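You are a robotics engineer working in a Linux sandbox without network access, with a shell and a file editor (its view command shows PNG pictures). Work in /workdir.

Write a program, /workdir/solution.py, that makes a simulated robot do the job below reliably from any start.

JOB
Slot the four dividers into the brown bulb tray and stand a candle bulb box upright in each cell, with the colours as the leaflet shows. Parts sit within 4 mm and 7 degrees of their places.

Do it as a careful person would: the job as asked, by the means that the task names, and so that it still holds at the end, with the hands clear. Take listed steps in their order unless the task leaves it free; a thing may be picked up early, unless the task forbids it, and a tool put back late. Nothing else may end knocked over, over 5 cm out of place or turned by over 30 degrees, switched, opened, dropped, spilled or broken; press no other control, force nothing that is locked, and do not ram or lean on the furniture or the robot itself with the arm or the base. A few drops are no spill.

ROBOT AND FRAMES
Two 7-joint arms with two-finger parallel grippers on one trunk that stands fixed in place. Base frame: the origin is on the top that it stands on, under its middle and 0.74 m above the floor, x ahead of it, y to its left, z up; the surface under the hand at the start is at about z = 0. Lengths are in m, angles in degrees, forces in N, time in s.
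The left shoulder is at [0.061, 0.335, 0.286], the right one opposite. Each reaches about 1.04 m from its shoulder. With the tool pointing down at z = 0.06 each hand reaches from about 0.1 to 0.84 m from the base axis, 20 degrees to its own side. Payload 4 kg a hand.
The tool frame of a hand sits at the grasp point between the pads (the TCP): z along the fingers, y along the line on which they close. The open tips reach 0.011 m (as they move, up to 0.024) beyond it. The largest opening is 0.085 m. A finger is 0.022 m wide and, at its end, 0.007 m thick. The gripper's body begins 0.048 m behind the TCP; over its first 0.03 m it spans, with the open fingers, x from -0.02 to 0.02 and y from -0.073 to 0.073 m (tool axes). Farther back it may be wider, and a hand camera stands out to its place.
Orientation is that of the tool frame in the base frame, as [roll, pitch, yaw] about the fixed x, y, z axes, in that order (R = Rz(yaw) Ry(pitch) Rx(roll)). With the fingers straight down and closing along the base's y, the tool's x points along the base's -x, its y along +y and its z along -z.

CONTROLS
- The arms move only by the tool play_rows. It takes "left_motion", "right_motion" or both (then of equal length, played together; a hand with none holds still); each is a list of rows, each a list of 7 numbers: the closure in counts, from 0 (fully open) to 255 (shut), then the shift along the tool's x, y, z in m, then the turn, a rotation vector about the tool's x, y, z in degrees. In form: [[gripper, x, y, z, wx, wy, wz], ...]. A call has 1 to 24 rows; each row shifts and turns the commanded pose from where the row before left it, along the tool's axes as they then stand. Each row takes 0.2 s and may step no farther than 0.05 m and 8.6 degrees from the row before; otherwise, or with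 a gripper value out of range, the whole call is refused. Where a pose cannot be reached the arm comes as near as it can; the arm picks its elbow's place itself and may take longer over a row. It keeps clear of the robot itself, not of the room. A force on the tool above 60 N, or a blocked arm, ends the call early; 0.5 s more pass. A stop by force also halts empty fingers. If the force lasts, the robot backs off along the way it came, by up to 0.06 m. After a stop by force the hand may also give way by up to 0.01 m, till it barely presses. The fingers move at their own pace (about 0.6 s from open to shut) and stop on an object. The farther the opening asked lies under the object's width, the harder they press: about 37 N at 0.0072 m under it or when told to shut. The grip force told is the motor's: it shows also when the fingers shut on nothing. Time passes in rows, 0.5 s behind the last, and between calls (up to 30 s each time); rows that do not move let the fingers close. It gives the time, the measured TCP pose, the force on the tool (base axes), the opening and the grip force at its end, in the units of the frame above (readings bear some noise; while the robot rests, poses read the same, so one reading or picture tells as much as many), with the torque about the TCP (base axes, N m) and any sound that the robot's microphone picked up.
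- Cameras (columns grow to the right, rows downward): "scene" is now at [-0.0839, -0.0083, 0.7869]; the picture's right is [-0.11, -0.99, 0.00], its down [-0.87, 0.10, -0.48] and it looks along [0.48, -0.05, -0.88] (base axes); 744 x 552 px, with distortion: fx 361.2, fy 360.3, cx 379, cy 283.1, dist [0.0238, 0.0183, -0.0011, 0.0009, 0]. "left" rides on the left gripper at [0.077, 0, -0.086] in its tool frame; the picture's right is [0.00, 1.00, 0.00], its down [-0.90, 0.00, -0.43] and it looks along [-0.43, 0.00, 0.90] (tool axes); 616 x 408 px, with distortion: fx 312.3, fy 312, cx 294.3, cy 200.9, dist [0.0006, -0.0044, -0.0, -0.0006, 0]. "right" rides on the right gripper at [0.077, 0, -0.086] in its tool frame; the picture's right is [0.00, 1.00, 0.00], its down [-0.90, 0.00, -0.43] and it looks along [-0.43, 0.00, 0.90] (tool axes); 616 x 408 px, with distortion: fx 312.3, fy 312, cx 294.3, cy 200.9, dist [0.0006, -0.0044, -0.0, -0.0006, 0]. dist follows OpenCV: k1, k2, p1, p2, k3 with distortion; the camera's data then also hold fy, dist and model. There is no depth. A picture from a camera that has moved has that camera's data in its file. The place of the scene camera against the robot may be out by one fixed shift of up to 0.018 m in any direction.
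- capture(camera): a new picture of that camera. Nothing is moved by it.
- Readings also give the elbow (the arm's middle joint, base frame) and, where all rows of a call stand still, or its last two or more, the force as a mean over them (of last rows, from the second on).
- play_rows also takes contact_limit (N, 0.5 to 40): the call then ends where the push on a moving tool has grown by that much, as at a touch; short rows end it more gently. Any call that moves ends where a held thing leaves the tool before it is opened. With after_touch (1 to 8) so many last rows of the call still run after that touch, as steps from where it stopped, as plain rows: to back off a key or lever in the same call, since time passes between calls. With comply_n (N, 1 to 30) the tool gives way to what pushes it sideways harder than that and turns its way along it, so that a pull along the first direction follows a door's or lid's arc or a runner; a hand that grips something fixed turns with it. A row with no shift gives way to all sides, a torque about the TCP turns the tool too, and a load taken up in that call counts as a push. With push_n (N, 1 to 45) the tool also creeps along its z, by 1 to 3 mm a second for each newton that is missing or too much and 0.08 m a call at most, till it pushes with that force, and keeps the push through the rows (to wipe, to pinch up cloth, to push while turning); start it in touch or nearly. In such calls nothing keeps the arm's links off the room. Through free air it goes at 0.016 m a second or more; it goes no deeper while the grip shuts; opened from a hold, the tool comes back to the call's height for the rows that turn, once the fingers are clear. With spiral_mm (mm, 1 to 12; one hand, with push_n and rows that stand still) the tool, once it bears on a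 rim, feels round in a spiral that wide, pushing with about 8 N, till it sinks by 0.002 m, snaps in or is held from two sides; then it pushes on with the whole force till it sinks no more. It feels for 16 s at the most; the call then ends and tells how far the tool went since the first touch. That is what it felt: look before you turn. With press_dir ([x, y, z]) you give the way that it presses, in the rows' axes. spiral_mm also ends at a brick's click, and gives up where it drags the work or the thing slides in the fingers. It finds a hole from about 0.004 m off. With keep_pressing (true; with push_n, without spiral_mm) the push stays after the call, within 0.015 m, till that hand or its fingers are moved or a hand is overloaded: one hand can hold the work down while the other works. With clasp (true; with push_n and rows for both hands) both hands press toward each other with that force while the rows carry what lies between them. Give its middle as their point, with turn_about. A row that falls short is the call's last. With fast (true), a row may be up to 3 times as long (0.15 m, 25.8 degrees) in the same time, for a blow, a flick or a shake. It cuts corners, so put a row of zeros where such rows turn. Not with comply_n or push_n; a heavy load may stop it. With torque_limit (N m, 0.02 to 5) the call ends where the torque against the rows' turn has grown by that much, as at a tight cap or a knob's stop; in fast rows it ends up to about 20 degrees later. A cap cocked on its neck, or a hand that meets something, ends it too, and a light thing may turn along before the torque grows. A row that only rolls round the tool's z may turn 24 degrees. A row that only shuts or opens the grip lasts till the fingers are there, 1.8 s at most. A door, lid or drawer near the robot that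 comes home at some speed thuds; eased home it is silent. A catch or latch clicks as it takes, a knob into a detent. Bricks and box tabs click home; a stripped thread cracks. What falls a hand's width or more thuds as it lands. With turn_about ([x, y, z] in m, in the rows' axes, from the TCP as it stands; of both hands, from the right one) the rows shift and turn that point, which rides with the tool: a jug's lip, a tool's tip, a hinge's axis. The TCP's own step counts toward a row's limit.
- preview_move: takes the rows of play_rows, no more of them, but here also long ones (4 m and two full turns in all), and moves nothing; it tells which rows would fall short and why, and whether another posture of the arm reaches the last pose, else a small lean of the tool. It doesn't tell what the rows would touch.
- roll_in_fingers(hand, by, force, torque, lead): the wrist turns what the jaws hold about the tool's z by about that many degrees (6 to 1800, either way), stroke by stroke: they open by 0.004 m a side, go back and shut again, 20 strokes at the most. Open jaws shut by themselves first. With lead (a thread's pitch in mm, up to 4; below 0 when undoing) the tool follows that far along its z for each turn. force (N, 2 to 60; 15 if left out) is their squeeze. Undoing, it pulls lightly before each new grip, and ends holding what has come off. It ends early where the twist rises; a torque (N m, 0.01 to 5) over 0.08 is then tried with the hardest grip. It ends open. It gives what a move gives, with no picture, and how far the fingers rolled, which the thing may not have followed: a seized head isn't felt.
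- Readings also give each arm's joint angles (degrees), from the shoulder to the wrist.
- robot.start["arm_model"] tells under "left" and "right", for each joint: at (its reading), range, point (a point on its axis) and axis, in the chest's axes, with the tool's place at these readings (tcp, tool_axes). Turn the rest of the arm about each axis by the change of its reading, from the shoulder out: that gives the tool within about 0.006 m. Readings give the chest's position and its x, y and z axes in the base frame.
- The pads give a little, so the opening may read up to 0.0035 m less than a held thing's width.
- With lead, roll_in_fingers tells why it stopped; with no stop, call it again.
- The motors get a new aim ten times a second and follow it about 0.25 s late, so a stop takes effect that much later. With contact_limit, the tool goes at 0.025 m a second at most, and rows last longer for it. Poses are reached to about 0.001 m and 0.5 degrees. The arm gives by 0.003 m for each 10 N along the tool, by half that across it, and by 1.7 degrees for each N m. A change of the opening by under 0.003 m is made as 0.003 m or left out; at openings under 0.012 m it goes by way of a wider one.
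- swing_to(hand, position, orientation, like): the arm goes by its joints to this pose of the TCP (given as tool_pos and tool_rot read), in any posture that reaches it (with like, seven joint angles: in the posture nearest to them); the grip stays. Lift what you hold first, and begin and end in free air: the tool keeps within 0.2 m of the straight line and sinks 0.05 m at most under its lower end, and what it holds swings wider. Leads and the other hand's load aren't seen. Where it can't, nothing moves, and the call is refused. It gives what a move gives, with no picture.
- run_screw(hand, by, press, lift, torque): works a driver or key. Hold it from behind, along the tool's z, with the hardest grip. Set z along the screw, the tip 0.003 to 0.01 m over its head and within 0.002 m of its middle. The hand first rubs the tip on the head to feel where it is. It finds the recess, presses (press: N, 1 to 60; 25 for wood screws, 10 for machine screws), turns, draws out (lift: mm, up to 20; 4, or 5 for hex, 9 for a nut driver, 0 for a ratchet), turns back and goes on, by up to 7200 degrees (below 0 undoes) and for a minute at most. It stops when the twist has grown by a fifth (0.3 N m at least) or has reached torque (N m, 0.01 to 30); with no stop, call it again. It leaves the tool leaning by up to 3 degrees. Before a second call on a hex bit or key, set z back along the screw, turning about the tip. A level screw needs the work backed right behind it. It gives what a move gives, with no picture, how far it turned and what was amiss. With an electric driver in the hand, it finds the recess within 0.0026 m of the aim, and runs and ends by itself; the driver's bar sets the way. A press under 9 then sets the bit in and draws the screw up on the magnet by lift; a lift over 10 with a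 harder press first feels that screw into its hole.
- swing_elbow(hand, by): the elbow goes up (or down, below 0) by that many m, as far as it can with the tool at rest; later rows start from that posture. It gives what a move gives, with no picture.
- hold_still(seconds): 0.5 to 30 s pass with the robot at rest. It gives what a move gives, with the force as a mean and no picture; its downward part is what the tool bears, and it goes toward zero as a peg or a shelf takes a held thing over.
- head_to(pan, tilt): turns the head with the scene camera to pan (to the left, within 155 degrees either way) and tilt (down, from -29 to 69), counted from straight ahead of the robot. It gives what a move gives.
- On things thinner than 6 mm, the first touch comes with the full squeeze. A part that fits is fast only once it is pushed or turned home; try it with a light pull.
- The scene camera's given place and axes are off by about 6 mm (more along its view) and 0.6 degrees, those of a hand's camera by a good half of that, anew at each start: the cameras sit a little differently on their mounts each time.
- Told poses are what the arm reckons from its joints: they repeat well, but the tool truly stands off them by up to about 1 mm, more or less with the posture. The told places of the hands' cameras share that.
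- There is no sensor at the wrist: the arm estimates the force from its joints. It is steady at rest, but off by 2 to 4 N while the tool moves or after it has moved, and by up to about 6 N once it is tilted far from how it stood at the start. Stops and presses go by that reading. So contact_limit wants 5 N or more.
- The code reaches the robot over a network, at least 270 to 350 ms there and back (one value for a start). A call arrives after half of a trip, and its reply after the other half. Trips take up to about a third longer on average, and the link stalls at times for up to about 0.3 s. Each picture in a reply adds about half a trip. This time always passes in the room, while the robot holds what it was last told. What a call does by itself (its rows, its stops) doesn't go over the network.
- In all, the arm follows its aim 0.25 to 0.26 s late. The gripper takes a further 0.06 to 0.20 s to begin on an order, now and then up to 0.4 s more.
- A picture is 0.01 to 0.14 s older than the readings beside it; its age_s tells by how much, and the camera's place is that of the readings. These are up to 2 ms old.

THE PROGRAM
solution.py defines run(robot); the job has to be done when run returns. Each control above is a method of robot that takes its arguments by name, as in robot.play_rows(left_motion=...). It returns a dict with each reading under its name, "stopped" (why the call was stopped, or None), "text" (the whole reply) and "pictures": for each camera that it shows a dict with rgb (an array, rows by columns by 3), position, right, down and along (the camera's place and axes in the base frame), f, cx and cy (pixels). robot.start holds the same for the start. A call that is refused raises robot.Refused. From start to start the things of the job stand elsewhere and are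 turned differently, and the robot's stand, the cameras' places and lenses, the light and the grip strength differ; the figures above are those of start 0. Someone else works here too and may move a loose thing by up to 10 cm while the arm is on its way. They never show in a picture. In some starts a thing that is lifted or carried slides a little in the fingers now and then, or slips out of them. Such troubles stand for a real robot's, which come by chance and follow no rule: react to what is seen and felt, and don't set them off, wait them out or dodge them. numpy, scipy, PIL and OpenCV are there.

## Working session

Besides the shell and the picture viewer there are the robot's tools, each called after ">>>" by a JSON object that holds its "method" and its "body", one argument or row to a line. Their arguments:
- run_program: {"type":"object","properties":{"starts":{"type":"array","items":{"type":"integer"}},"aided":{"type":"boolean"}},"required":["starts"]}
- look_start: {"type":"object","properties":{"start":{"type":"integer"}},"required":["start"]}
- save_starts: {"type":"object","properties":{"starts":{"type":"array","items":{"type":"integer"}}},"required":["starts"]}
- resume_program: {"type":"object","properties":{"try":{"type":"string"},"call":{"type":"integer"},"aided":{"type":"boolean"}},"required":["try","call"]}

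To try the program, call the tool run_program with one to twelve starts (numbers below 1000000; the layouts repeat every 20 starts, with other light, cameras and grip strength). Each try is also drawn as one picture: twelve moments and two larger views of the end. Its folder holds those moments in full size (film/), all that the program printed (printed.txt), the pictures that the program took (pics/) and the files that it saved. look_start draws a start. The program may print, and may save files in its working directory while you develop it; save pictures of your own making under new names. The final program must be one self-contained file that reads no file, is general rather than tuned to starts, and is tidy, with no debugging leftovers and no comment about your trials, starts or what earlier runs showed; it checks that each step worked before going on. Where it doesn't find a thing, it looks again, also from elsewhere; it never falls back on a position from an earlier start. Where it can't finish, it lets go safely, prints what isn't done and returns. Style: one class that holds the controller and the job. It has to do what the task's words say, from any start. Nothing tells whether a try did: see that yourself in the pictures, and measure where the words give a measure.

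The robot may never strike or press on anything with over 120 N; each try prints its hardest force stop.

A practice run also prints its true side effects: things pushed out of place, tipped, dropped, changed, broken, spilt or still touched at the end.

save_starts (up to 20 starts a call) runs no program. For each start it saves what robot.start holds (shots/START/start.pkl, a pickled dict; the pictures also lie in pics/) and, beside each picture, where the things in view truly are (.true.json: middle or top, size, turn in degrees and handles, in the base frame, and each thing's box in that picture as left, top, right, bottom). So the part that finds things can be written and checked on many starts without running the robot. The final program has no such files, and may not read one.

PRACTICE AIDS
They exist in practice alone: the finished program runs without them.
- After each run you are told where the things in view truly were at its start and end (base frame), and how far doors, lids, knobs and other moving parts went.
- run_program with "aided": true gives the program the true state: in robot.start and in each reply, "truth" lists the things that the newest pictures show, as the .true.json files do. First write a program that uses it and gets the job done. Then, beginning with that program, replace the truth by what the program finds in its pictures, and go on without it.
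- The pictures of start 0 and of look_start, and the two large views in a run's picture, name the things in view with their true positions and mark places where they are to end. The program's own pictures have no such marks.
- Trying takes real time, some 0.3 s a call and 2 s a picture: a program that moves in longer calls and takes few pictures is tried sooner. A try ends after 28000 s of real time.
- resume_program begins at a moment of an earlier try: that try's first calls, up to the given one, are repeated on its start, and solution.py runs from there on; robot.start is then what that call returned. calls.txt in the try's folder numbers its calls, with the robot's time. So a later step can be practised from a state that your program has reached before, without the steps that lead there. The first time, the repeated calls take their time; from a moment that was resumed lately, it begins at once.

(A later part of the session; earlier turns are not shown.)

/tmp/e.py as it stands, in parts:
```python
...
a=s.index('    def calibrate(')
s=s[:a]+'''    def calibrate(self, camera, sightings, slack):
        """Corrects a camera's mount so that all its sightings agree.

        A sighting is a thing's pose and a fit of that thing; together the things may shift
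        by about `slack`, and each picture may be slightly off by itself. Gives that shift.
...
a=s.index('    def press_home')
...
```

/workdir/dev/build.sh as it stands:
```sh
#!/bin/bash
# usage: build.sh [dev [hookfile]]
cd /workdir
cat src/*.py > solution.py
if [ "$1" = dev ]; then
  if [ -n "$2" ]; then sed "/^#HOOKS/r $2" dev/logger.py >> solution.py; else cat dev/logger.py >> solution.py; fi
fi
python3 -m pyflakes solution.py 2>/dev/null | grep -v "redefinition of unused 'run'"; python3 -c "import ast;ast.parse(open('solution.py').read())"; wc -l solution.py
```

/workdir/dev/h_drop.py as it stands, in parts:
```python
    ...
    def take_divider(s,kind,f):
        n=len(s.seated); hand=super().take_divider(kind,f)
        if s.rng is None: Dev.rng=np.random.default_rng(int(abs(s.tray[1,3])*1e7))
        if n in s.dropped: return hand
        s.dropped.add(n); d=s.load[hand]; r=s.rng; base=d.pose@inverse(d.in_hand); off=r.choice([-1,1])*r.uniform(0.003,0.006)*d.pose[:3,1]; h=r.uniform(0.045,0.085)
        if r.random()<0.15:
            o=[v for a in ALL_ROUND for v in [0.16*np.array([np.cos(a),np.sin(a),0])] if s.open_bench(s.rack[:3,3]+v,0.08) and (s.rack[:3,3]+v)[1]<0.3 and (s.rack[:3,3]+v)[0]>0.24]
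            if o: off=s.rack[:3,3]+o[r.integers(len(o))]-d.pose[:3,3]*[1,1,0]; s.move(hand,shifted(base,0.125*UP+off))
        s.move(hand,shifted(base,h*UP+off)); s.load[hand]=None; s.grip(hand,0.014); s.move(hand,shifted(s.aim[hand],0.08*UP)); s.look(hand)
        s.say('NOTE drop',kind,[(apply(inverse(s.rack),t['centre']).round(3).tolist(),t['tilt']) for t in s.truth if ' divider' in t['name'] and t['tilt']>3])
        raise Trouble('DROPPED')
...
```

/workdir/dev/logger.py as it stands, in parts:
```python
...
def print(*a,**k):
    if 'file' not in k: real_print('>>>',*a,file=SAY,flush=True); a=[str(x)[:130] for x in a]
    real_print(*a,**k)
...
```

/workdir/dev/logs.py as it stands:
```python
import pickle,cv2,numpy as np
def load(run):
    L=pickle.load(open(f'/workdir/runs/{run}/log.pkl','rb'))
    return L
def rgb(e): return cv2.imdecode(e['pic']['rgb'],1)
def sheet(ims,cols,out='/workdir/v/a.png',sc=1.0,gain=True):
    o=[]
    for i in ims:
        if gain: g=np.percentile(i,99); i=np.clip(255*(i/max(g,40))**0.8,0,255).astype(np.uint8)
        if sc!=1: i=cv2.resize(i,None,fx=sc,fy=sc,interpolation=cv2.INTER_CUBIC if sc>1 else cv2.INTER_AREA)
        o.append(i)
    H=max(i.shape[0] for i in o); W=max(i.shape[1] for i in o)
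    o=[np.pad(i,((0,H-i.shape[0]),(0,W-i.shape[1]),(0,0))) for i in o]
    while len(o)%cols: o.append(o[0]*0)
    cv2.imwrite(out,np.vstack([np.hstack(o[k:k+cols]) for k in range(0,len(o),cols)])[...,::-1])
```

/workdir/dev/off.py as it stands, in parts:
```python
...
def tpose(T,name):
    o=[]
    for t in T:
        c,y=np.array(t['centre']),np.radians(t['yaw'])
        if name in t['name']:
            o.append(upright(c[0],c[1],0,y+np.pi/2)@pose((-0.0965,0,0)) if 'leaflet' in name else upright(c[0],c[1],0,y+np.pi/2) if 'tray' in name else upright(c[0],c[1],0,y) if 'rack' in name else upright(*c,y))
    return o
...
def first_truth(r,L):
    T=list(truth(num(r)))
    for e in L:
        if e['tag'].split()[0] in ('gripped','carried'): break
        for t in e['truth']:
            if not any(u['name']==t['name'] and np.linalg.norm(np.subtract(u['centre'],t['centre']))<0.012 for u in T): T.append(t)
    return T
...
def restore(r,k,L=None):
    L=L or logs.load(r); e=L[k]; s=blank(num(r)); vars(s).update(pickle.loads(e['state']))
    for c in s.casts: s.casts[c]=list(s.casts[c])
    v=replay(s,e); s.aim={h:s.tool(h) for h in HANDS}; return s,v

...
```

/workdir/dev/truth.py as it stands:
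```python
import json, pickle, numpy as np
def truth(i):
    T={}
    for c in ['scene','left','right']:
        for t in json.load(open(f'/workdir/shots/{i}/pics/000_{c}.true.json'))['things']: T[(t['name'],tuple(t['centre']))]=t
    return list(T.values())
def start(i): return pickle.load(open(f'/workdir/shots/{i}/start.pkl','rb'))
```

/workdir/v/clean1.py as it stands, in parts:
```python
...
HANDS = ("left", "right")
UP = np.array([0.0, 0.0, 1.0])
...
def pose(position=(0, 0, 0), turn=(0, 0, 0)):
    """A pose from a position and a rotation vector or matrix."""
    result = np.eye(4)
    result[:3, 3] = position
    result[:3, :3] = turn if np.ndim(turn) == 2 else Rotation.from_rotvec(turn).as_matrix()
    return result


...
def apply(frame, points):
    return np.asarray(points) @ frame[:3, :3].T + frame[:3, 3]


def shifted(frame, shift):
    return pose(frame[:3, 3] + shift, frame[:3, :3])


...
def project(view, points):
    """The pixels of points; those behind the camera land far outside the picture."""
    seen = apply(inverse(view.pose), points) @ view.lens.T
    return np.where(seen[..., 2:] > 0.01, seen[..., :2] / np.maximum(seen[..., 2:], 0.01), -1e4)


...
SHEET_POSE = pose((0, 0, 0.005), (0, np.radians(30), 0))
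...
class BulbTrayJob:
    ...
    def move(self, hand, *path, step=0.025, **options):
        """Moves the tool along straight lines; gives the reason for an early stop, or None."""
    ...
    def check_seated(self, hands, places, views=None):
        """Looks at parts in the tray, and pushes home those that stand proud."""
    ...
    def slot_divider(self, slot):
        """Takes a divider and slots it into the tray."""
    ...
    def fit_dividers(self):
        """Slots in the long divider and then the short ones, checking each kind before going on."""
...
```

>>> {"method": "run_program", "body": {
  "starts": [100,101,102,103,104,105,106,107,108,109]
}}

```text
start 100: the program ran to its end; ended at 664 s after 289 calls; force stops 0; side effects: none; picture: runs/019_start100/film.png
truly, at the start (base frame, m): long divider middle [0.363, 0.2, 0.039], turned -110.0 degrees; short divider middle [0.251, 0.241, 0.039], turned -110.0 degrees; short divider middle [0.288, 0.227, 0.039], turned -110.0 degrees; short divider middle [0.326, 0.214, 0.039], turned -110.0 degrees; green candle bulb box middle [0.438, -0.342, 0.05], turned 166.0 degrees; blue candle bulb box middle [0.267, -0.37, 0.05], turned 9.0 degrees; blue candle bulb box middle [0.351, -0.308, 0.05], turned 167.0 degrees; orange candle bulb box middle [0.173, -0.401, 0.05], turned -64.0 degrees; orange candle bulb box middle [0.389, -0.446, 0.05], turned 60.0 degrees; blue candle bulb box middle [0.382, -0.208, 0.05], turned 157.0 degrees; blue candle bulb box middle [0.268, -0.248, 0.05], turned 179.0 degrees; green candle bulb box middle [0.192, -0.044, 0.05], turned 156.0 degrees; bulb tray leaflet middle [0.552, 0.051, 0.133], turned -91.0 degrees; brown bulb tray middle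 [0.34, -0.005, 0.04], turned -90.0 degrees; divider rack middle [0.307, 0.221, 0.013], turned -110.0 degrees
truly, at the end (base frame, m): long divider middle [0.34, -0.005, 0.042], turned -90.0 degrees; short divider middle [0.34, -0.049, 0.042], turned 180.0 degrees; short divider middle [0.34, 0.038, 0.042], turned 180.0 degrees; short divider middle [0.34, -0.006, 0.042], turned 180.0 degrees; green candle bulb box middle [0.319, -0.07, 0.063], turned -90.0 degrees; blue candle bulb box middle [0.318, -0.027, 0.063], turned 90.0 degrees; blue candle bulb box middle [0.362, 0.017, 0.063], turned -90.0 degrees; orange candle bulb box middle [0.318, 0.061, 0.063], turned -2.0 degrees; orange candle bulb box middle [0.36, -0.071, 0.063], turned 90.0 degrees; blue candle bulb box middle [0.36, -0.027, 0.063], turned -180.0 degrees; blue candle bulb box middle [0.319, 0.017, 0.063], turned -90.0 degrees; green candle bulb box middle [0.36, 0.061, 0.063], turned -180.0 degrees; blue tape roll middle [0.262, 0.485, 0.024], turned -90.0 degrees; black thumb nut middle [0.357, 0.481, 0.008], turned -90.0 degrees; divider rack middle [0.308, 0.22, 0.013], turned -110.0 degrees; grip shell middle [0.465, 0.474, 0.009], turned 0.0 degrees
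Done: the dividers and the boxes are in the tray.

start 101: the program ran to its end; ended at 663 s after 292 calls; force stops 0; side effects: none; picture: runs/019_start101/film.png
truly, at the start (base frame, m): long divider middle [0.411, 0.227, 0.039], turned -100.0 degrees; short divider middle [0.293, 0.249, 0.039], turned -100.0 degrees; short divider middle [0.333, 0.242, 0.039], turned -100.0 degrees; short divider middle [0.372, 0.235, 0.039], turned -100.0 degrees; green candle bulb box middle [0.205, -0.125, 0.05], turned -84.0 degrees; blue candle bulb box middle [0.397, 0.057, 0.05], turned 75.0 degrees; blue candle bulb box middle [0.229, -0.331, 0.05], turned -25.0 degrees; orange candle bulb box middle [0.138, -0.268, 0.05], turned 45.0 degrees; orange candle bulb box middle [0.042, -0.092, 0.05], turned -54.0 degrees; blue candle bulb box middle [0.371, -0.121, 0.05], turned -103.0 degrees; blue candle bulb box middle [0.519, -0.24, 0.05], turned -177.0 degrees; green candle bulb box middle [0.34, -0.267, 0.05], turned -6.0 degrees; bulb tray leaflet middle [0.559, 0.054, 0.133], turned -92.0 degrees; divider rack middle [0.352, 0.238, 0.013], turned -100.0 degrees; brown bulb tray middle [0.29, 0.045, 0.04], turned -90.0 degrees; grip shell middle [0.415, 0.524, 0.009], turned 0.0 degrees
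truly, at the end (base frame, m): long divider middle [0.29, 0.045, 0.042], turned -90.0 degrees; short divider middle [0.289, 0.001, 0.042], turned 180.0 degrees; short divider middle [0.289, 0.088, 0.042], turned 180.0 degrees; short divider middle [0.289, 0.045, 0.042], turned -180.0 degrees; green candle bulb box middle [0.268, -0.022, 0.063], turned 0.0 degrees; blue candle bulb box middle [0.31, 0.067, 0.063], turned 0.0 degrees; blue candle bulb box middle [0.269, 0.024, 0.063], turned -1.0 degrees; orange candle bulb box middle [0.267, 0.111, 0.063], turned 90.0 degrees; orange candle bulb box middle [0.311, -0.021, 0.063], turned -90.0 degrees; blue candle bulb box middle [0.31, 0.022, 0.063], turned -90.0 degrees; blue candle bulb box middle [0.269, 0.066, 0.063], turned -90.0 degrees; green candle bulb box middle [0.31, 0.111, 0.063], turned 0.0 degrees; divider rack middle [0.353, 0.238, 0.013], turned -100.0 degrees; black thumb nut middle [0.307, 0.531, 0.008], turned -90.0 degrees; blue tape roll middle [0.212, 0.535, 0.024], turned -90.0 degrees; grip shell middle [0.415, 0.524, 0.009], turned 0.0 degrees
Done: the dividers and the boxes are in the tray.

start 102: the program ran to its end; ended at 736 s after 317 calls; force stops 0; side effects: none; picture: runs/019_start102/film.png
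truly, at the start (base frame, m): long divider middle [0.313, 0.149, 0.039], turned -75.0 degrees; short divider middle [0.197, 0.118, 0.039], turned -75.0 degrees; short divider middle [0.236, 0.128, 0.039], turned -75.0 degrees; short divider middle [0.274, 0.139, 0.039], turned -75.0 degrees; green candle bulb box middle [0.315, -0.373, 0.05], turned -21.0 degrees; blue candle bulb box middle [0.086, -0.216, 0.05], turned -22.0 degrees; blue candle bulb box middle [0.277, -0.273, 0.05], turned 77.0 degrees; orange candle bulb box middle [0.503, -0.342, 0.05], turned 168.0 degrees; orange candle bulb box middle [0.142, -0.41, 0.05], turned -165.0 degrees; blue candle bulb box middle [0.343, -0.306, 0.05], turned 167.0 degrees; blue candle bulb box middle [0.441, -0.55, 0.05], turned -14.0 degrees; green candle bulb box middle [0.154, -0.161, 0.05], turned -109.0 degrees; bulb tray leaflet middle [0.511, -0.028, 0.133], turned -95.0 degrees; brown bulb tray middle [0.29, -0.105, 0.04], turned -90.0 degrees; divider rack middle [0.255, 0.133, 0.013], turned -75.0 degrees
truly, at the end (base frame, m): long divider middle [0.289, -0.105, 0.042], turned -90.0 degrees; short divider middle [0.289, -0.149, 0.042], turned 0.0 degrees; short divider middle [0.289, -0.062, 0.042], turned -1.0 degrees; short divider middle [0.289, -0.105, 0.042], turned -180.0 degrees; green candle bulb box middle [0.311, -0.04, 0.063], turned 0.0 degrees; blue candle bulb box middle [0.268, -0.128, 0.063], turned 1.0 degrees; blue candle bulb box middle [0.311, -0.083, 0.063], turned 180.0 degrees; orange candle bulb box middle [0.31, -0.171, 0.063], turned -180.0 degrees; orange candle bulb box middle [0.268, -0.038, 0.063], turned -90.0 degrees; blue candle bulb box middle [0.268, -0.083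, 0.063], turned 180.0 degrees; blue candle bulb box middle [0.31, -0.127, 0.063], turned 90.0 degrees; green candle bulb box middle [0.268, -0.171, 0.063], turned -180.0 degrees; black thumb nut middle [0.307, 0.381, 0.008], turned -90.0 degrees; blue tape roll middle [0.212, 0.385, 0.024], turned -90.0 degrees; black thumb nut middle [0.307, 0.448, 0.008], turned -90.0 degrees; grip shell middle [0.415, 0.374, 0.009], turned 0.0 degrees
Done: the dividers and the boxes are in the tray.

start 103: the program ran to its end; ended at 649 s after 290 calls; force stops 0; side effects: none; picture: runs/019_start103/film.png
truly, at the start (base frame, m): long divider middle [0.353, 0.133, 0.039], turned -74.0 degrees; short divider middle [0.238, 0.101, 0.039], turned -74.0 degrees; short divider middle [0.276, 0.112, 0.039], turned -74.0 degrees; short divider middle [0.315, 0.122, 0.039], turned -74.0 degrees; green candle bulb box middle [0.262, -0.434, 0.05], turned -112.0 degrees; blue candle bulb box middle [0.498, -0.466, 0.05], turned -145.0 degrees; blue candle bulb box middle [0.244, -0.506, 0.05], turned -96.0 degrees; orange candle bulb box middle [0.38, -0.438, 0.05], turned -129.0 degrees; orange candle bulb box middle [0.372, -0.352, 0.05], turned -54.0 degrees; blue candle bulb box middle [0.391, -0.569, 0.05], turned 0.0 degrees; blue candle bulb box middle [0.229, -0.236, 0.05], turned 105.0 degrees; green candle bulb box middle [0.448, -0.381, 0.05], turned 176.0 degrees; bulb tray leaflet middle [0.579, -0.037, 0.133], turned -91.0 degrees; brown bulb tray middle [0.34, -0.105, 0.04], turned -90.0 degrees; divider rack middle [0.295, 0.117, 0.013], turned -74.0 degrees
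truly, at the end (base frame, m): long divider middle [0.339, -0.105, 0.042], turned -90.0 degrees; short divider middle [0.339, -0.062, 0.042], turned -1.0 degrees; short divider middle [0.339, -0.106, 0.042], turned 0.0 degrees; short divider middle [0.339, -0.149, 0.042], turned -180.0 degrees; green candle bulb box middle [0.319, -0.172, 0.063], turned 0.0 degrees; blue candle bulb box middle [0.36, -0.127, 0.063], turned -179.0 degrees; blue candle bulb box middle [0.318, -0.084, 0.063], turned -90.0 degrees; orange candle bulb box middle [0.318, -0.039, 0.063], turned -90.0 degrees; orange candle bulb box middle [0.36, -0.172, 0.063], turned 0.0 degrees; blue candle bulb box middle [0.36, -0.083, 0.063], turned 90.0 degrees; blue candle bulb box middle [0.318, -0.128, 0.063], turned 90.0 degrees; green candle bulb box middle [0.361, -0.039, 0.063], turned 180.0 degrees; blue tape roll middle [0.262, 0.385, 0.024], turned -90.0 degrees; black thumb nut middle [0.357, 0.381, 0.008], turned -90.0 degrees; black thumb nut middle [0.357, 0.448, 0.008], turned -90.0 degrees; tape hub middle [0.258, 0.505, 0.02], turned -90.0 degrees
Done: the dividers and the boxes are in the tray.

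start 104: the program ran to its end; ended at 644 s after 283 calls; force stops 0; side effects: none; picture: runs/019_start104/film.png
truly, at the start (base frame, m): long divider middle [0.283, 0.263, 0.039], turned -87.0 degrees; short divider middle [0.163, 0.256, 0.039], turned -87.0 degrees; short divider middle [0.203, 0.259, 0.039], turned -87.0 degrees; short divider middle [0.243, 0.261, 0.039], turned -87.0 degrees; blue candle bulb box middle [0.304, -0.226, 0.05], turned -99.0 degrees; blue candle bulb box middle [0.233, -0.032, 0.05], turned -33.0 degrees; orange candle bulb box middle [0.22, -0.174, 0.05], turned 173.0 degrees; orange candle bulb box middle [0.508, -0.235, 0.05], turned -34.0 degrees; blue candle bulb box middle [0.375, -0.286, 0.05], turned 132.0 degrees; blue candle bulb box middle [0.398, -0.367, 0.05], turned -144.0 degrees; green candle bulb box middle [0.442, -0.056, 0.05], turned -84.0 degrees; bulb tray leaflet middle [0.601, 0.029, 0.133], turned -87.0 degrees; brown bulb tray middle [0.34, -0.005, 0.04], turned -90.0 degrees; grip shell middle [0.465, 0.474, 0.009], turned 0.0 degrees; black thumb nut middle [0.357, 0.481, 0.008], turned -90.0 degrees; divider rack middle [0.223, 0.26, 0.013], turned -87.0 degrees
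truly, at the end (base frame, m): long divider middle [0.34, -0.005, 0.042], turned -90.0 degrees; short divider middle [0.339, -0.049, 0.042], turned 0.0 degrees; short divider middle [0.34, 0.039, 0.042], turned 0.0 degrees; short divider middle [0.339, -0.005, 0.042], turned 180.0 degrees; green candle bulb box middle [0.318, -0.071, 0.063], turned 1.0 degrees; blue candle bulb box middle [0.36, -0.027, 0.063], turned 0.0 degrees; blue candle bulb box middle [0.319, -0.027, 0.063], turned -1.0 degrees; orange candle bulb box middle [0.318, 0.062, 0.063], turned 180.0 degrees; orange candle bulb box middle [0.36, -0.071, 0.063], turned -90.0 degrees; blue candle bulb box middle [0.36, 0.016, 0.063], turned 90.0 degrees; blue candle bulb box middle [0.318, 0.017, 0.063], turned -90.0 degrees; green candle bulb box middle [0.361, 0.061, 0.063], turned 0.0 degrees; blue tape roll middle [0.262, 0.485, 0.024], turned -90.0 degrees; black thumb nut middle [0.357, 0.481, 0.008], turned -90.0 degrees; divider rack middle [0.223, 0.26, 0.013], turned -87.0 degrees; grip shell middle [0.465, 0.474, 0.009], turned 0.0 degrees
Done: the dividers and the boxes are in the tray.

start 105: the program ran to its end; ended at 668 s after 295 calls; force stops 0; side effects: none; picture: runs/019_start105/film.png
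truly, at the start (base frame, m): long divider middle [0.278, 0.146, 0.039], turned -72.0 degrees; short divider middle [0.164, 0.11, 0.039], turned -72.0 degrees; short divider middle [0.202, 0.122, 0.039], turned -72.0 degrees; short divider middle [0.24, 0.134, 0.039], turned -72.0 degrees; green candle bulb box middle [0.146, -0.115, 0.05], turned -93.0 degrees; blue candle bulb box middle [0.289, -0.299, 0.05], turned 113.0 degrees; blue candle bulb box middle [0.189, -0.19, 0.05], turned 36.0 degrees; orange candle bulb box middle [0.232, -0.037, 0.05], turned 6.0 degrees; orange candle bulb box middle [0.44, -0.417, 0.05], turned 24.0 degrees; blue candle bulb box middle [0.426, -0.206, 0.05], turned -66.0 degrees; blue candle bulb box middle [0.291, -0.213, 0.05], turned -54.0 degrees; bulb tray leaflet middle [0.608, -0.092, 0.133], turned -87.0 degrees; brown bulb tray middle [0.34, -0.055, 0.04], turned -90.0 degrees; divider rack middle [0.221, 0.128, 0.013], turned -72.0 degrees
truly, at the end (base frame, m): long divider middle [0.339, -0.055, 0.042], turned -90.0 degrees; short divider middle [0.339, -0.099, 0.042], turned 0.0 degrees; short divider middle [0.339, -0.012, 0.042], turned 1.0 degrees; short divider middle [0.339, -0.056, 0.042], turned -1.0 degrees; green candle bulb box middle [0.36, 0.009, 0.063], turned -90.0 degrees; blue candle bulb box middle [0.317, -0.034, 0.063], turned 180.0 degrees; blue candle bulb box middle [0.318, -0.076, 0.063], turned 89.0 degrees; orange candle bulb box middle [0.318, 0.01, 0.063], turned 0.0 degrees; orange candle bulb box middle [0.36, -0.122, 0.063], turned 90.0 degrees; blue candle bulb box middle [0.36, -0.077, 0.063], turned -90.0 degrees; blue candle bulb box middle [0.361, -0.034, 0.063], turned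 -91.0 degrees; green candle bulb box middle [0.318, -0.122, 0.063], turned 0.0 degrees; blue tape roll middle [0.262, 0.435, 0.024], turned -90.0 degrees; black thumb nut middle [0.357, 0.431, 0.008], turned -90.0 degrees; black thumb nut middle [0.357, 0.498, 0.008], turned -90.0 degrees; grip shell middle [0.465, 0.424, 0.009], turned 0.0 degrees
Done: the dividers and the boxes are in the tray.

start 106: the program ran to its end; ended at 654 s after 284 calls; force stops 0; side effects: none; picture: runs/019_start106/film.png
truly, at the start (base frame, m): long divider middle [0.362, 0.216, 0.039], turned -58.0 degrees; short divider middle [0.26, 0.153, 0.039], turned -58.0 degrees; short divider middle [0.294, 0.174, 0.039], turned -58.0 degrees; short divider middle [0.328, 0.195, 0.039], turned -58.0 degrees; green candle bulb box middle [0.307, -0.329, 0.05], turned 2.0 degrees; blue candle bulb box middle [0.503, -0.266, 0.05], turned 35.0 degrees; blue candle bulb box middle [0.183, -0.39, 0.05], turned 4.0 degrees; orange candle bulb box middle [0.388, -0.202, 0.05], turned -10.0 degrees; orange candle bulb box middle [0.294, -0.498, 0.05], turned -59.0 degrees; blue candle bulb box middle [0.511, -0.344, 0.05], turned 58.0 degrees; blue candle bulb box middle [0.185, -0.115, 0.05], turned -66.0 degrees; green candle bulb box middle [0.187, 0.013, 0.05], turned 173.0 degrees; bulb tray leaflet middle [0.608, -0.011, 0.133], turned -91.0 degrees; brown bulb tray middle [0.34, -0.055, 0.04], turned -90.0 degrees; divider rack middle [0.311, 0.185, 0.013], turned -58.0 degrees; grip shell middle [0.465, 0.424, 0.009], turned 0.0 degrees
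truly, at the end (base frame, m): long divider middle [0.339, -0.056, 0.042], turned -90.0 degrees; short divider middle [0.34, -0.099, 0.042], turned 0.0 degrees; short divider middle [0.339, -0.012, 0.042], turned 0.0 degrees; short divider middle [0.34, -0.055, 0.042], turned -1.0 degrees; green candle bulb box middle [0.318, -0.122, 0.063], turned 1.0 degrees; blue candle bulb box middle [0.317, -0.034, 0.063], turned -180.0 degrees; blue candle bulb box middle [0.317, -0.077, 0.063], turned 91.0 degrees; orange candle bulb box middle [0.318, 0.01, 0.063], turned 2.0 degrees; orange candle bulb box middle [0.36, -0.122, 0.063], turned 90.0 degrees; blue candle bulb box middle [0.361, -0.034, 0.063], turned 90.0 degrees; blue candle bulb box middle [0.36, -0.079, 0.063], turned -91.0 degrees; green candle bulb box middle [0.361, 0.01, 0.063], turned 180.0 degrees; blue tape roll middle [0.262, 0.435, 0.024], turned -90.0 degrees; black thumb nut middle [0.357, 0.431, 0.008], turned -90.0 degrees; black thumb nut middle [0.357, 0.498, 0.008], turned -90.0 degrees; grip shell middle [0.465, 0.424, 0.009], turned 0.0 degrees
Done: the dividers and the boxes are in the tray.

start 107: the program ran to its end; ended at 681 s after 300 calls; force stops 0; side effects: none; picture: runs/019_start107/film.png
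truly, at the start (base frame, m): long divider middle [0.381, 0.182, 0.039], turned -68.0 degrees; short divider middle [0.27, 0.136, 0.039], turned -68.0 degrees; short divider middle [0.307, 0.151, 0.039], turned -68.0 degrees; short divider middle [0.344, 0.166, 0.039], turned -68.0 degrees; green candle bulb box middle [0.42, -0.291, 0.05], turned 36.0 degrees; blue candle bulb box middle [0.25, -0.274, 0.05], turned -15.0 degrees; blue candle bulb box middle [0.172, -0.078, 0.05], turned 85.0 degrees; orange candle bulb box middle [0.458, -0.053, 0.05], turned 111.0 degrees; orange candle bulb box middle [0.412, -0.401, 0.05], turned -167.0 degrees; blue candle bulb box middle [0.341, -0.32, 0.05], turned -55.0 degrees; blue candle bulb box middle [0.391, -0.52, 0.05], turned 6.0 degrees; divider rack middle [0.325, 0.159, 0.013], turned -68.0 degrees; bulb tray leaflet middle [0.608, -0.07, 0.133], turned -88.0 degrees; brown bulb tray middle [0.34, -0.105, 0.04], turned -90.0 degrees; grip shell middle [0.465, 0.374, 0.009], turned 0.0 degrees; black thumb nut middle [0.357, 0.381, 0.008], turned -90.0 degrees
truly, at the end (base frame, m): long divider middle [0.34, -0.105, 0.042], turned -90.0 degrees; short divider middle [0.34, -0.061, 0.042], turned 0.0 degrees; short divider middle [0.339, -0.105, 0.042], turned -2.0 degrees; short divider middle [0.339, -0.149, 0.042], turned -180.0 degrees; green candle bulb box middle [0.361, -0.039, 0.063], turned 90.0 degrees; blue candle bulb box middle [0.318, -0.126, 0.063], turned -1.0 degrees; blue candle bulb box middle [0.36, -0.128, 0.063], turned 0.0 degrees; orange candle bulb box middle [0.36, -0.171, 0.063], turned 90.0 degrees; orange candle bulb box middle [0.318, -0.039, 0.063], turned -89.0 degrees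; blue candle bulb box middle [0.319, -0.083, 0.063], turned 0.0 degrees; blue candle bulb box middle [0.36, -0.084, 0.063], turned 90.0 degrees; green candle bulb box middle [0.318, -0.171, 0.063], turned 0.0 degrees; blue tape roll middle [0.262, 0.385, 0.024], turned -90.0 degrees; black thumb nut middle [0.357, 0.381, 0.008], turned -90.0 degrees; black thumb nut middle [0.357, 0.448, 0.008], turned -90.0 degrees; grip shell middle [0.465, 0.374, 0.009], turned 0.0 degrees
Done: the dividers and the boxes are in the tray.

start 108: the program ran to its end; ended at 713 s after 305 calls; force stops 0; side effects: none; picture: runs/019_start108/film.png
truly, at the start (base frame, m): long divider middle [0.335, 0.364, 0.039], turned -102.0 degrees; short divider middle [0.218, 0.389, 0.039], turned -102.0 degrees; short divider middle [0.257, 0.381, 0.039], turned -102.0 degrees; short divider middle [0.296, 0.373, 0.039], turned -102.0 degrees; green candle bulb box middle [0.111, -0.18, 0.05], turned -17.0 degrees; blue candle bulb box middle [0.335, -0.07, 0.05], turned -124.0 degrees; blue candle bulb box middle [0.196, 0.214, 0.05], turned -75.0 degrees; orange candle bulb box middle [0.471, -0.109, 0.05], turned -114.0 degrees; orange candle bulb box middle [0.184, -0.324, 0.05], turned -157.0 degrees; blue candle bulb box middle [0.07, -0.07, 0.05], turned 85.0 degrees; blue candle bulb box middle [0.462, 0.043, 0.05], turned 134.0 degrees; green candle bulb box middle [0.203, -0.125, 0.05], turned 56.0 degrees; bulb tray leaflet middle [0.611, 0.09, 0.133], turned -90.0 degrees; brown bulb tray middle [0.34, 0.095, 0.04], turned -90.0 degrees; black thumb nut middle [0.357, 0.581, 0.008], turned -90.0 degrees; grip shell middle [0.465, 0.574, 0.009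], turned 0.0 degrees
truly, at the end (base frame, m): long divider middle [0.34, 0.095, 0.042], turned -90.0 degrees; short divider middle [0.34, 0.052, 0.042], turned 0.0 degrees; short divider middle [0.339, 0.139, 0.042], turned 179.0 degrees; short divider middle [0.34, 0.096, 0.042], turned 180.0 degrees; green candle bulb box middle [0.319, 0.03, 0.063], turned 90.0 degrees; blue candle bulb box middle [0.361, 0.117, 0.063], turned -90.0 degrees; blue candle bulb box middle [0.318, 0.117, 0.063], turned -91.0 degrees; orange candle bulb box middle [0.36, 0.03, 0.063], turned -90.0 degrees; orange candle bulb box middle [0.319, 0.162, 0.063], turned 179.0 degrees; blue candle bulb box middle [0.318, 0.072, 0.063], turned 1.0 degrees; blue candle bulb box middle [0.36, 0.074, 0.063], turned 90.0 degrees; green candle bulb box middle [0.361, 0.161, 0.063], turned 90.0 degrees; divider rack middle [0.276, 0.377, 0.013], turned -102.0 degrees; blue tape roll middle [0.262, 0.585, 0.024], turned -90.0 degrees; black thumb nut middle [0.357, 0.581, 0.008], turned -90.0 degrees; grip shell middle [0.465, 0.574, 0.009], turned 0.0 degrees
Done: the dividers and the boxes are in the tray.

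start 109: the program ran to its end; ended at 754 s after 326 calls; force stops 0; side effects: none; picture: runs/019_start109/film.png
truly, at the start (base frame, m): long divider middle [0.263, 0.192, 0.039], turned -68.0 degrees; short divider middle [0.152, 0.147, 0.039], turned -68.0 degrees; short divider middle [0.189, 0.162, 0.039], turned -68.0 degrees; short divider middle [0.226, 0.177, 0.039], turned -68.0 degrees; green candle bulb box middle [0.164, -0.247, 0.05], turned -35.0 degrees; blue candle bulb box middle [-0.07, -0.163, 0.05], turned 37.0 degrees; blue candle bulb box middle [0.24, -0.434, 0.05], turned 87.0 degrees; orange candle bulb box middle [0.372, -0.468, 0.05], turned 137.0 degrees; orange candle bulb box middle [0.301, -0.271, 0.05], turned -169.0 degrees; blue candle bulb box middle [0.352, -0.194, 0.05], turned -65.0 degrees; blue candle bulb box middle [0.317, -0.356, 0.05], turned -115.0 degrees; green candle bulb box middle [0.082, -0.076, 0.05], turned -156.0 degrees; bulb tray leaflet middle [0.514, -0.055, 0.133], turned -90.0 degrees; brown bulb tray middle [0.24, -0.055, 0.04], turned -90.0 degrees
truly, at the end (base frame, m): long divider middle [0.24, -0.055, 0.042], turned -90.0 degrees; short divider middle [0.24, -0.099, 0.042], turned 0.0 degrees; short divider middle [0.24, -0.012, 0.042], turned 0.0 degrees; short divider middle [0.24, -0.055, 0.042], turned 180.0 degrees; green candle bulb box middle [0.218, -0.121, 0.063], turned 90.0 degrees; blue candle bulb box middle [0.218, -0.077, 0.063], turned 0.0 degrees; blue candle bulb box middle [0.218, -0.033, 0.063], turned 90.0 degrees; orange candle bulb box middle [0.26, -0.121, 0.063], turned -90.0 degrees; orange candle bulb box middle [0.218, 0.011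, 0.063], turned -89.0 degrees; blue candle bulb box middle [0.261, -0.077, 0.063], turned 0.0 degrees; blue candle bulb box middle [0.261, -0.034, 0.063], turned -90.0 degrees; green candle bulb box middle [0.262, 0.01, 0.063], turned -180.0 degrees; grip shell middle [0.365, 0.424, 0.009], turned 0.0 degrees; black thumb nut middle [0.257, 0.431, 0.008], turned -90.0 degrees; black thumb nut middle [0.257, 0.498, 0.008], turned -90.0 degrees; blue tape roll middle [0.162, 0.435, 0.024], turned -90.0 degrees
Trying again: something is in the hand's way
Done: the dividers and the boxes are in the tray.
```

```bash
cd /workdir; ls runs/019_start109; cp -r src src_v3; cat runs/019_start109/printed.txt; grep -c . runs/019_start109/calls.txt; head -3 runs/019_start109/calls.txt | cut -c1-300
```

```text
calls.txt
film
film.png
pics
printed.txt
solution.py
Trying again: something is in the hand's way
Done: the dividers and the boxes are in the tray.
326
1 0.9 s play_rows
2 2.4 s play_rows
3 5.5 s swing_to
```

View /workdir/runs/019_start109/film.png

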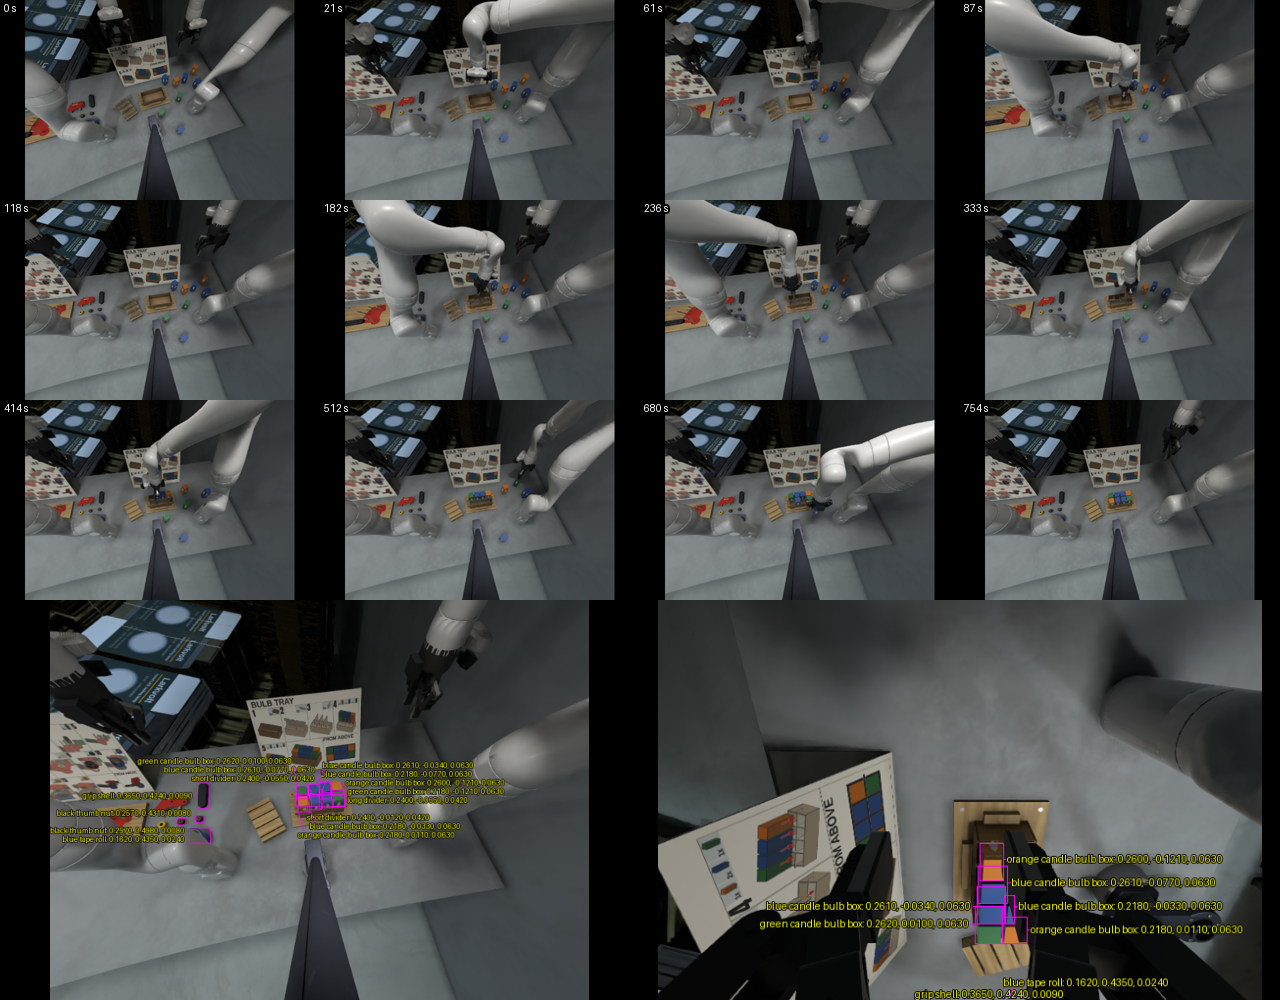

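```bash
cd /workdir; cat > /tmp/l.py <<'EOF'
exec(open('/workdir/dev/off.py').read())
r='013_start24'; L=logs.load(r); best=None
for k,e in enumerate(L[:17]):
    s,v=restore(r,k,L); P=tpose(first_truth(r,L),'leaflet')[0]@SHEET_POSE
    u,w=np.meshgrid(np.arange(0.21,-0.21,-0.0005),np.arange(0.297,0,-0.0005))
    px=project(v,apply(P,np.dstack([0*u,u,w]))).astype(np.float32)
    ok=((px[...,0]>0)&(px[...,0]<v.image.shape[1])&(px[...,1]>0)&(px[...,1]<v.image.shape[0])).mean()
    sc=ok*np.ptp(px[...,0].clip(0,616))*np.ptp(px[...,1].clip(0,408))
    if best is None or sc>best[0]: best=(sc,k,cv2.remap(v.image,px,None,cv2.INTER_CUBIC))
print(best[:2]); cv2.imwrite('/workdir/v/a.png',np.clip(np.clip(best[2],0,None)**0.8*140,0,255).astype(np.uint8)[...,::-1])
EOF
python3 /tmp/l.py
```

```text
Traceback (most recent call last):
  File "/tmp/l.py", line 4, in <module>
    s,v=restore(r,k,L); P=tpose(first_truth(r,L),'leaflet')[0]@SHEET_POSE
                                ~~~~~~~~~~~^^^^^
  File "<string>", line 69, in first_truth
  File "/workdir/dev/truth.py", line 5, in truth
    for t in json.load(open(f'/workdir/shots/{i}/pics/000_{c}.true.json'))['things']: T[(t['name'],tuple(t['centre']))]=t
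                       ~~~~^^^^^^^^^^^^^^^^^^^^^^^^^^^^^^^^^^^^^^^^^^^^^^
FileNotFoundError: [Errno 2] No such file or directory: '/workdir/shots/24/pics/000_scene.true.json'
```

View /workdir/v/a.png

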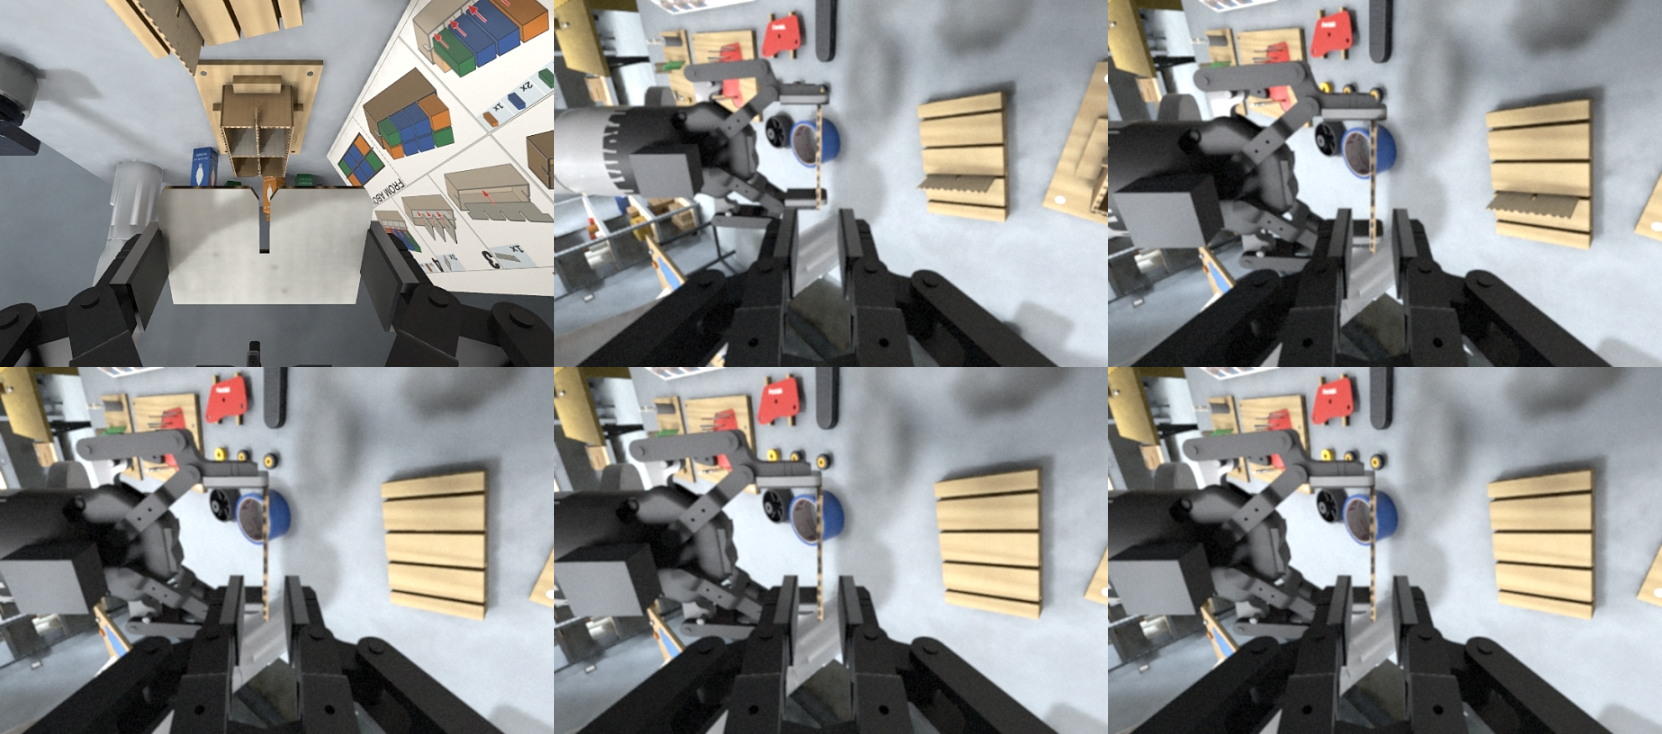

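```bash
cd /workdir; sed -i "s/P=tpose(first_truth(r,L),'leaflet')\[0\]@SHEET_POSE/P=restore(r,16,L)[0].leaflet@SHEET_POSE/" /tmp/l.py; python3 /tmp/l.py
```

```text
(np.float64(61901.52374071586), 1)
```

View /workdir/v/a.png

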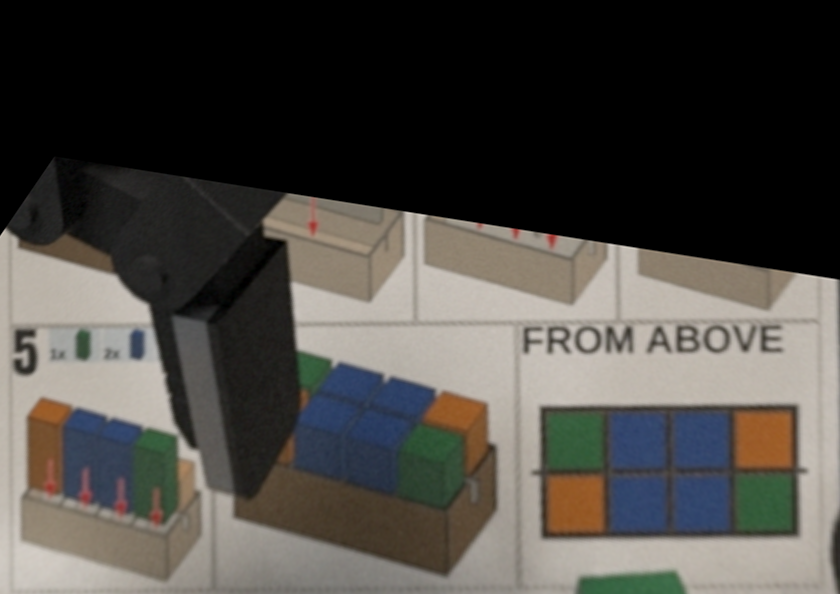

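```bash
cd /workdir; python3 - <<'EOF'
s=open('dev/h_drop.py').read()
s=s.replace("r.uniform(0.003,0.006)*d.pose[:3,1]; h=r.uniform(0.045,0.085)","r.uniform(0.003,0.012)*d.pose[:3,1]; h=r.uniform(0.06,0.11)")
s=s.replace("s.move(hand,shifted(base,h*UP+off));","s.move(hand,shifted(base,h*UP+off)@pose(turn=(r.choice([-1,1])*r.uniform(0.1,0.3),0,0)));")
s+='''    def fit_dividers(s):
        if 'long divider' not in s.seated: s.slot_divider('long divider')
        s.check_seated(HANDS,['long divider'])
'''
open('dev/h_drop2.py','w').write(s)
EOF
dev/build.sh dev dev/h_drop2.py
```

```text
1828 solution.py
```

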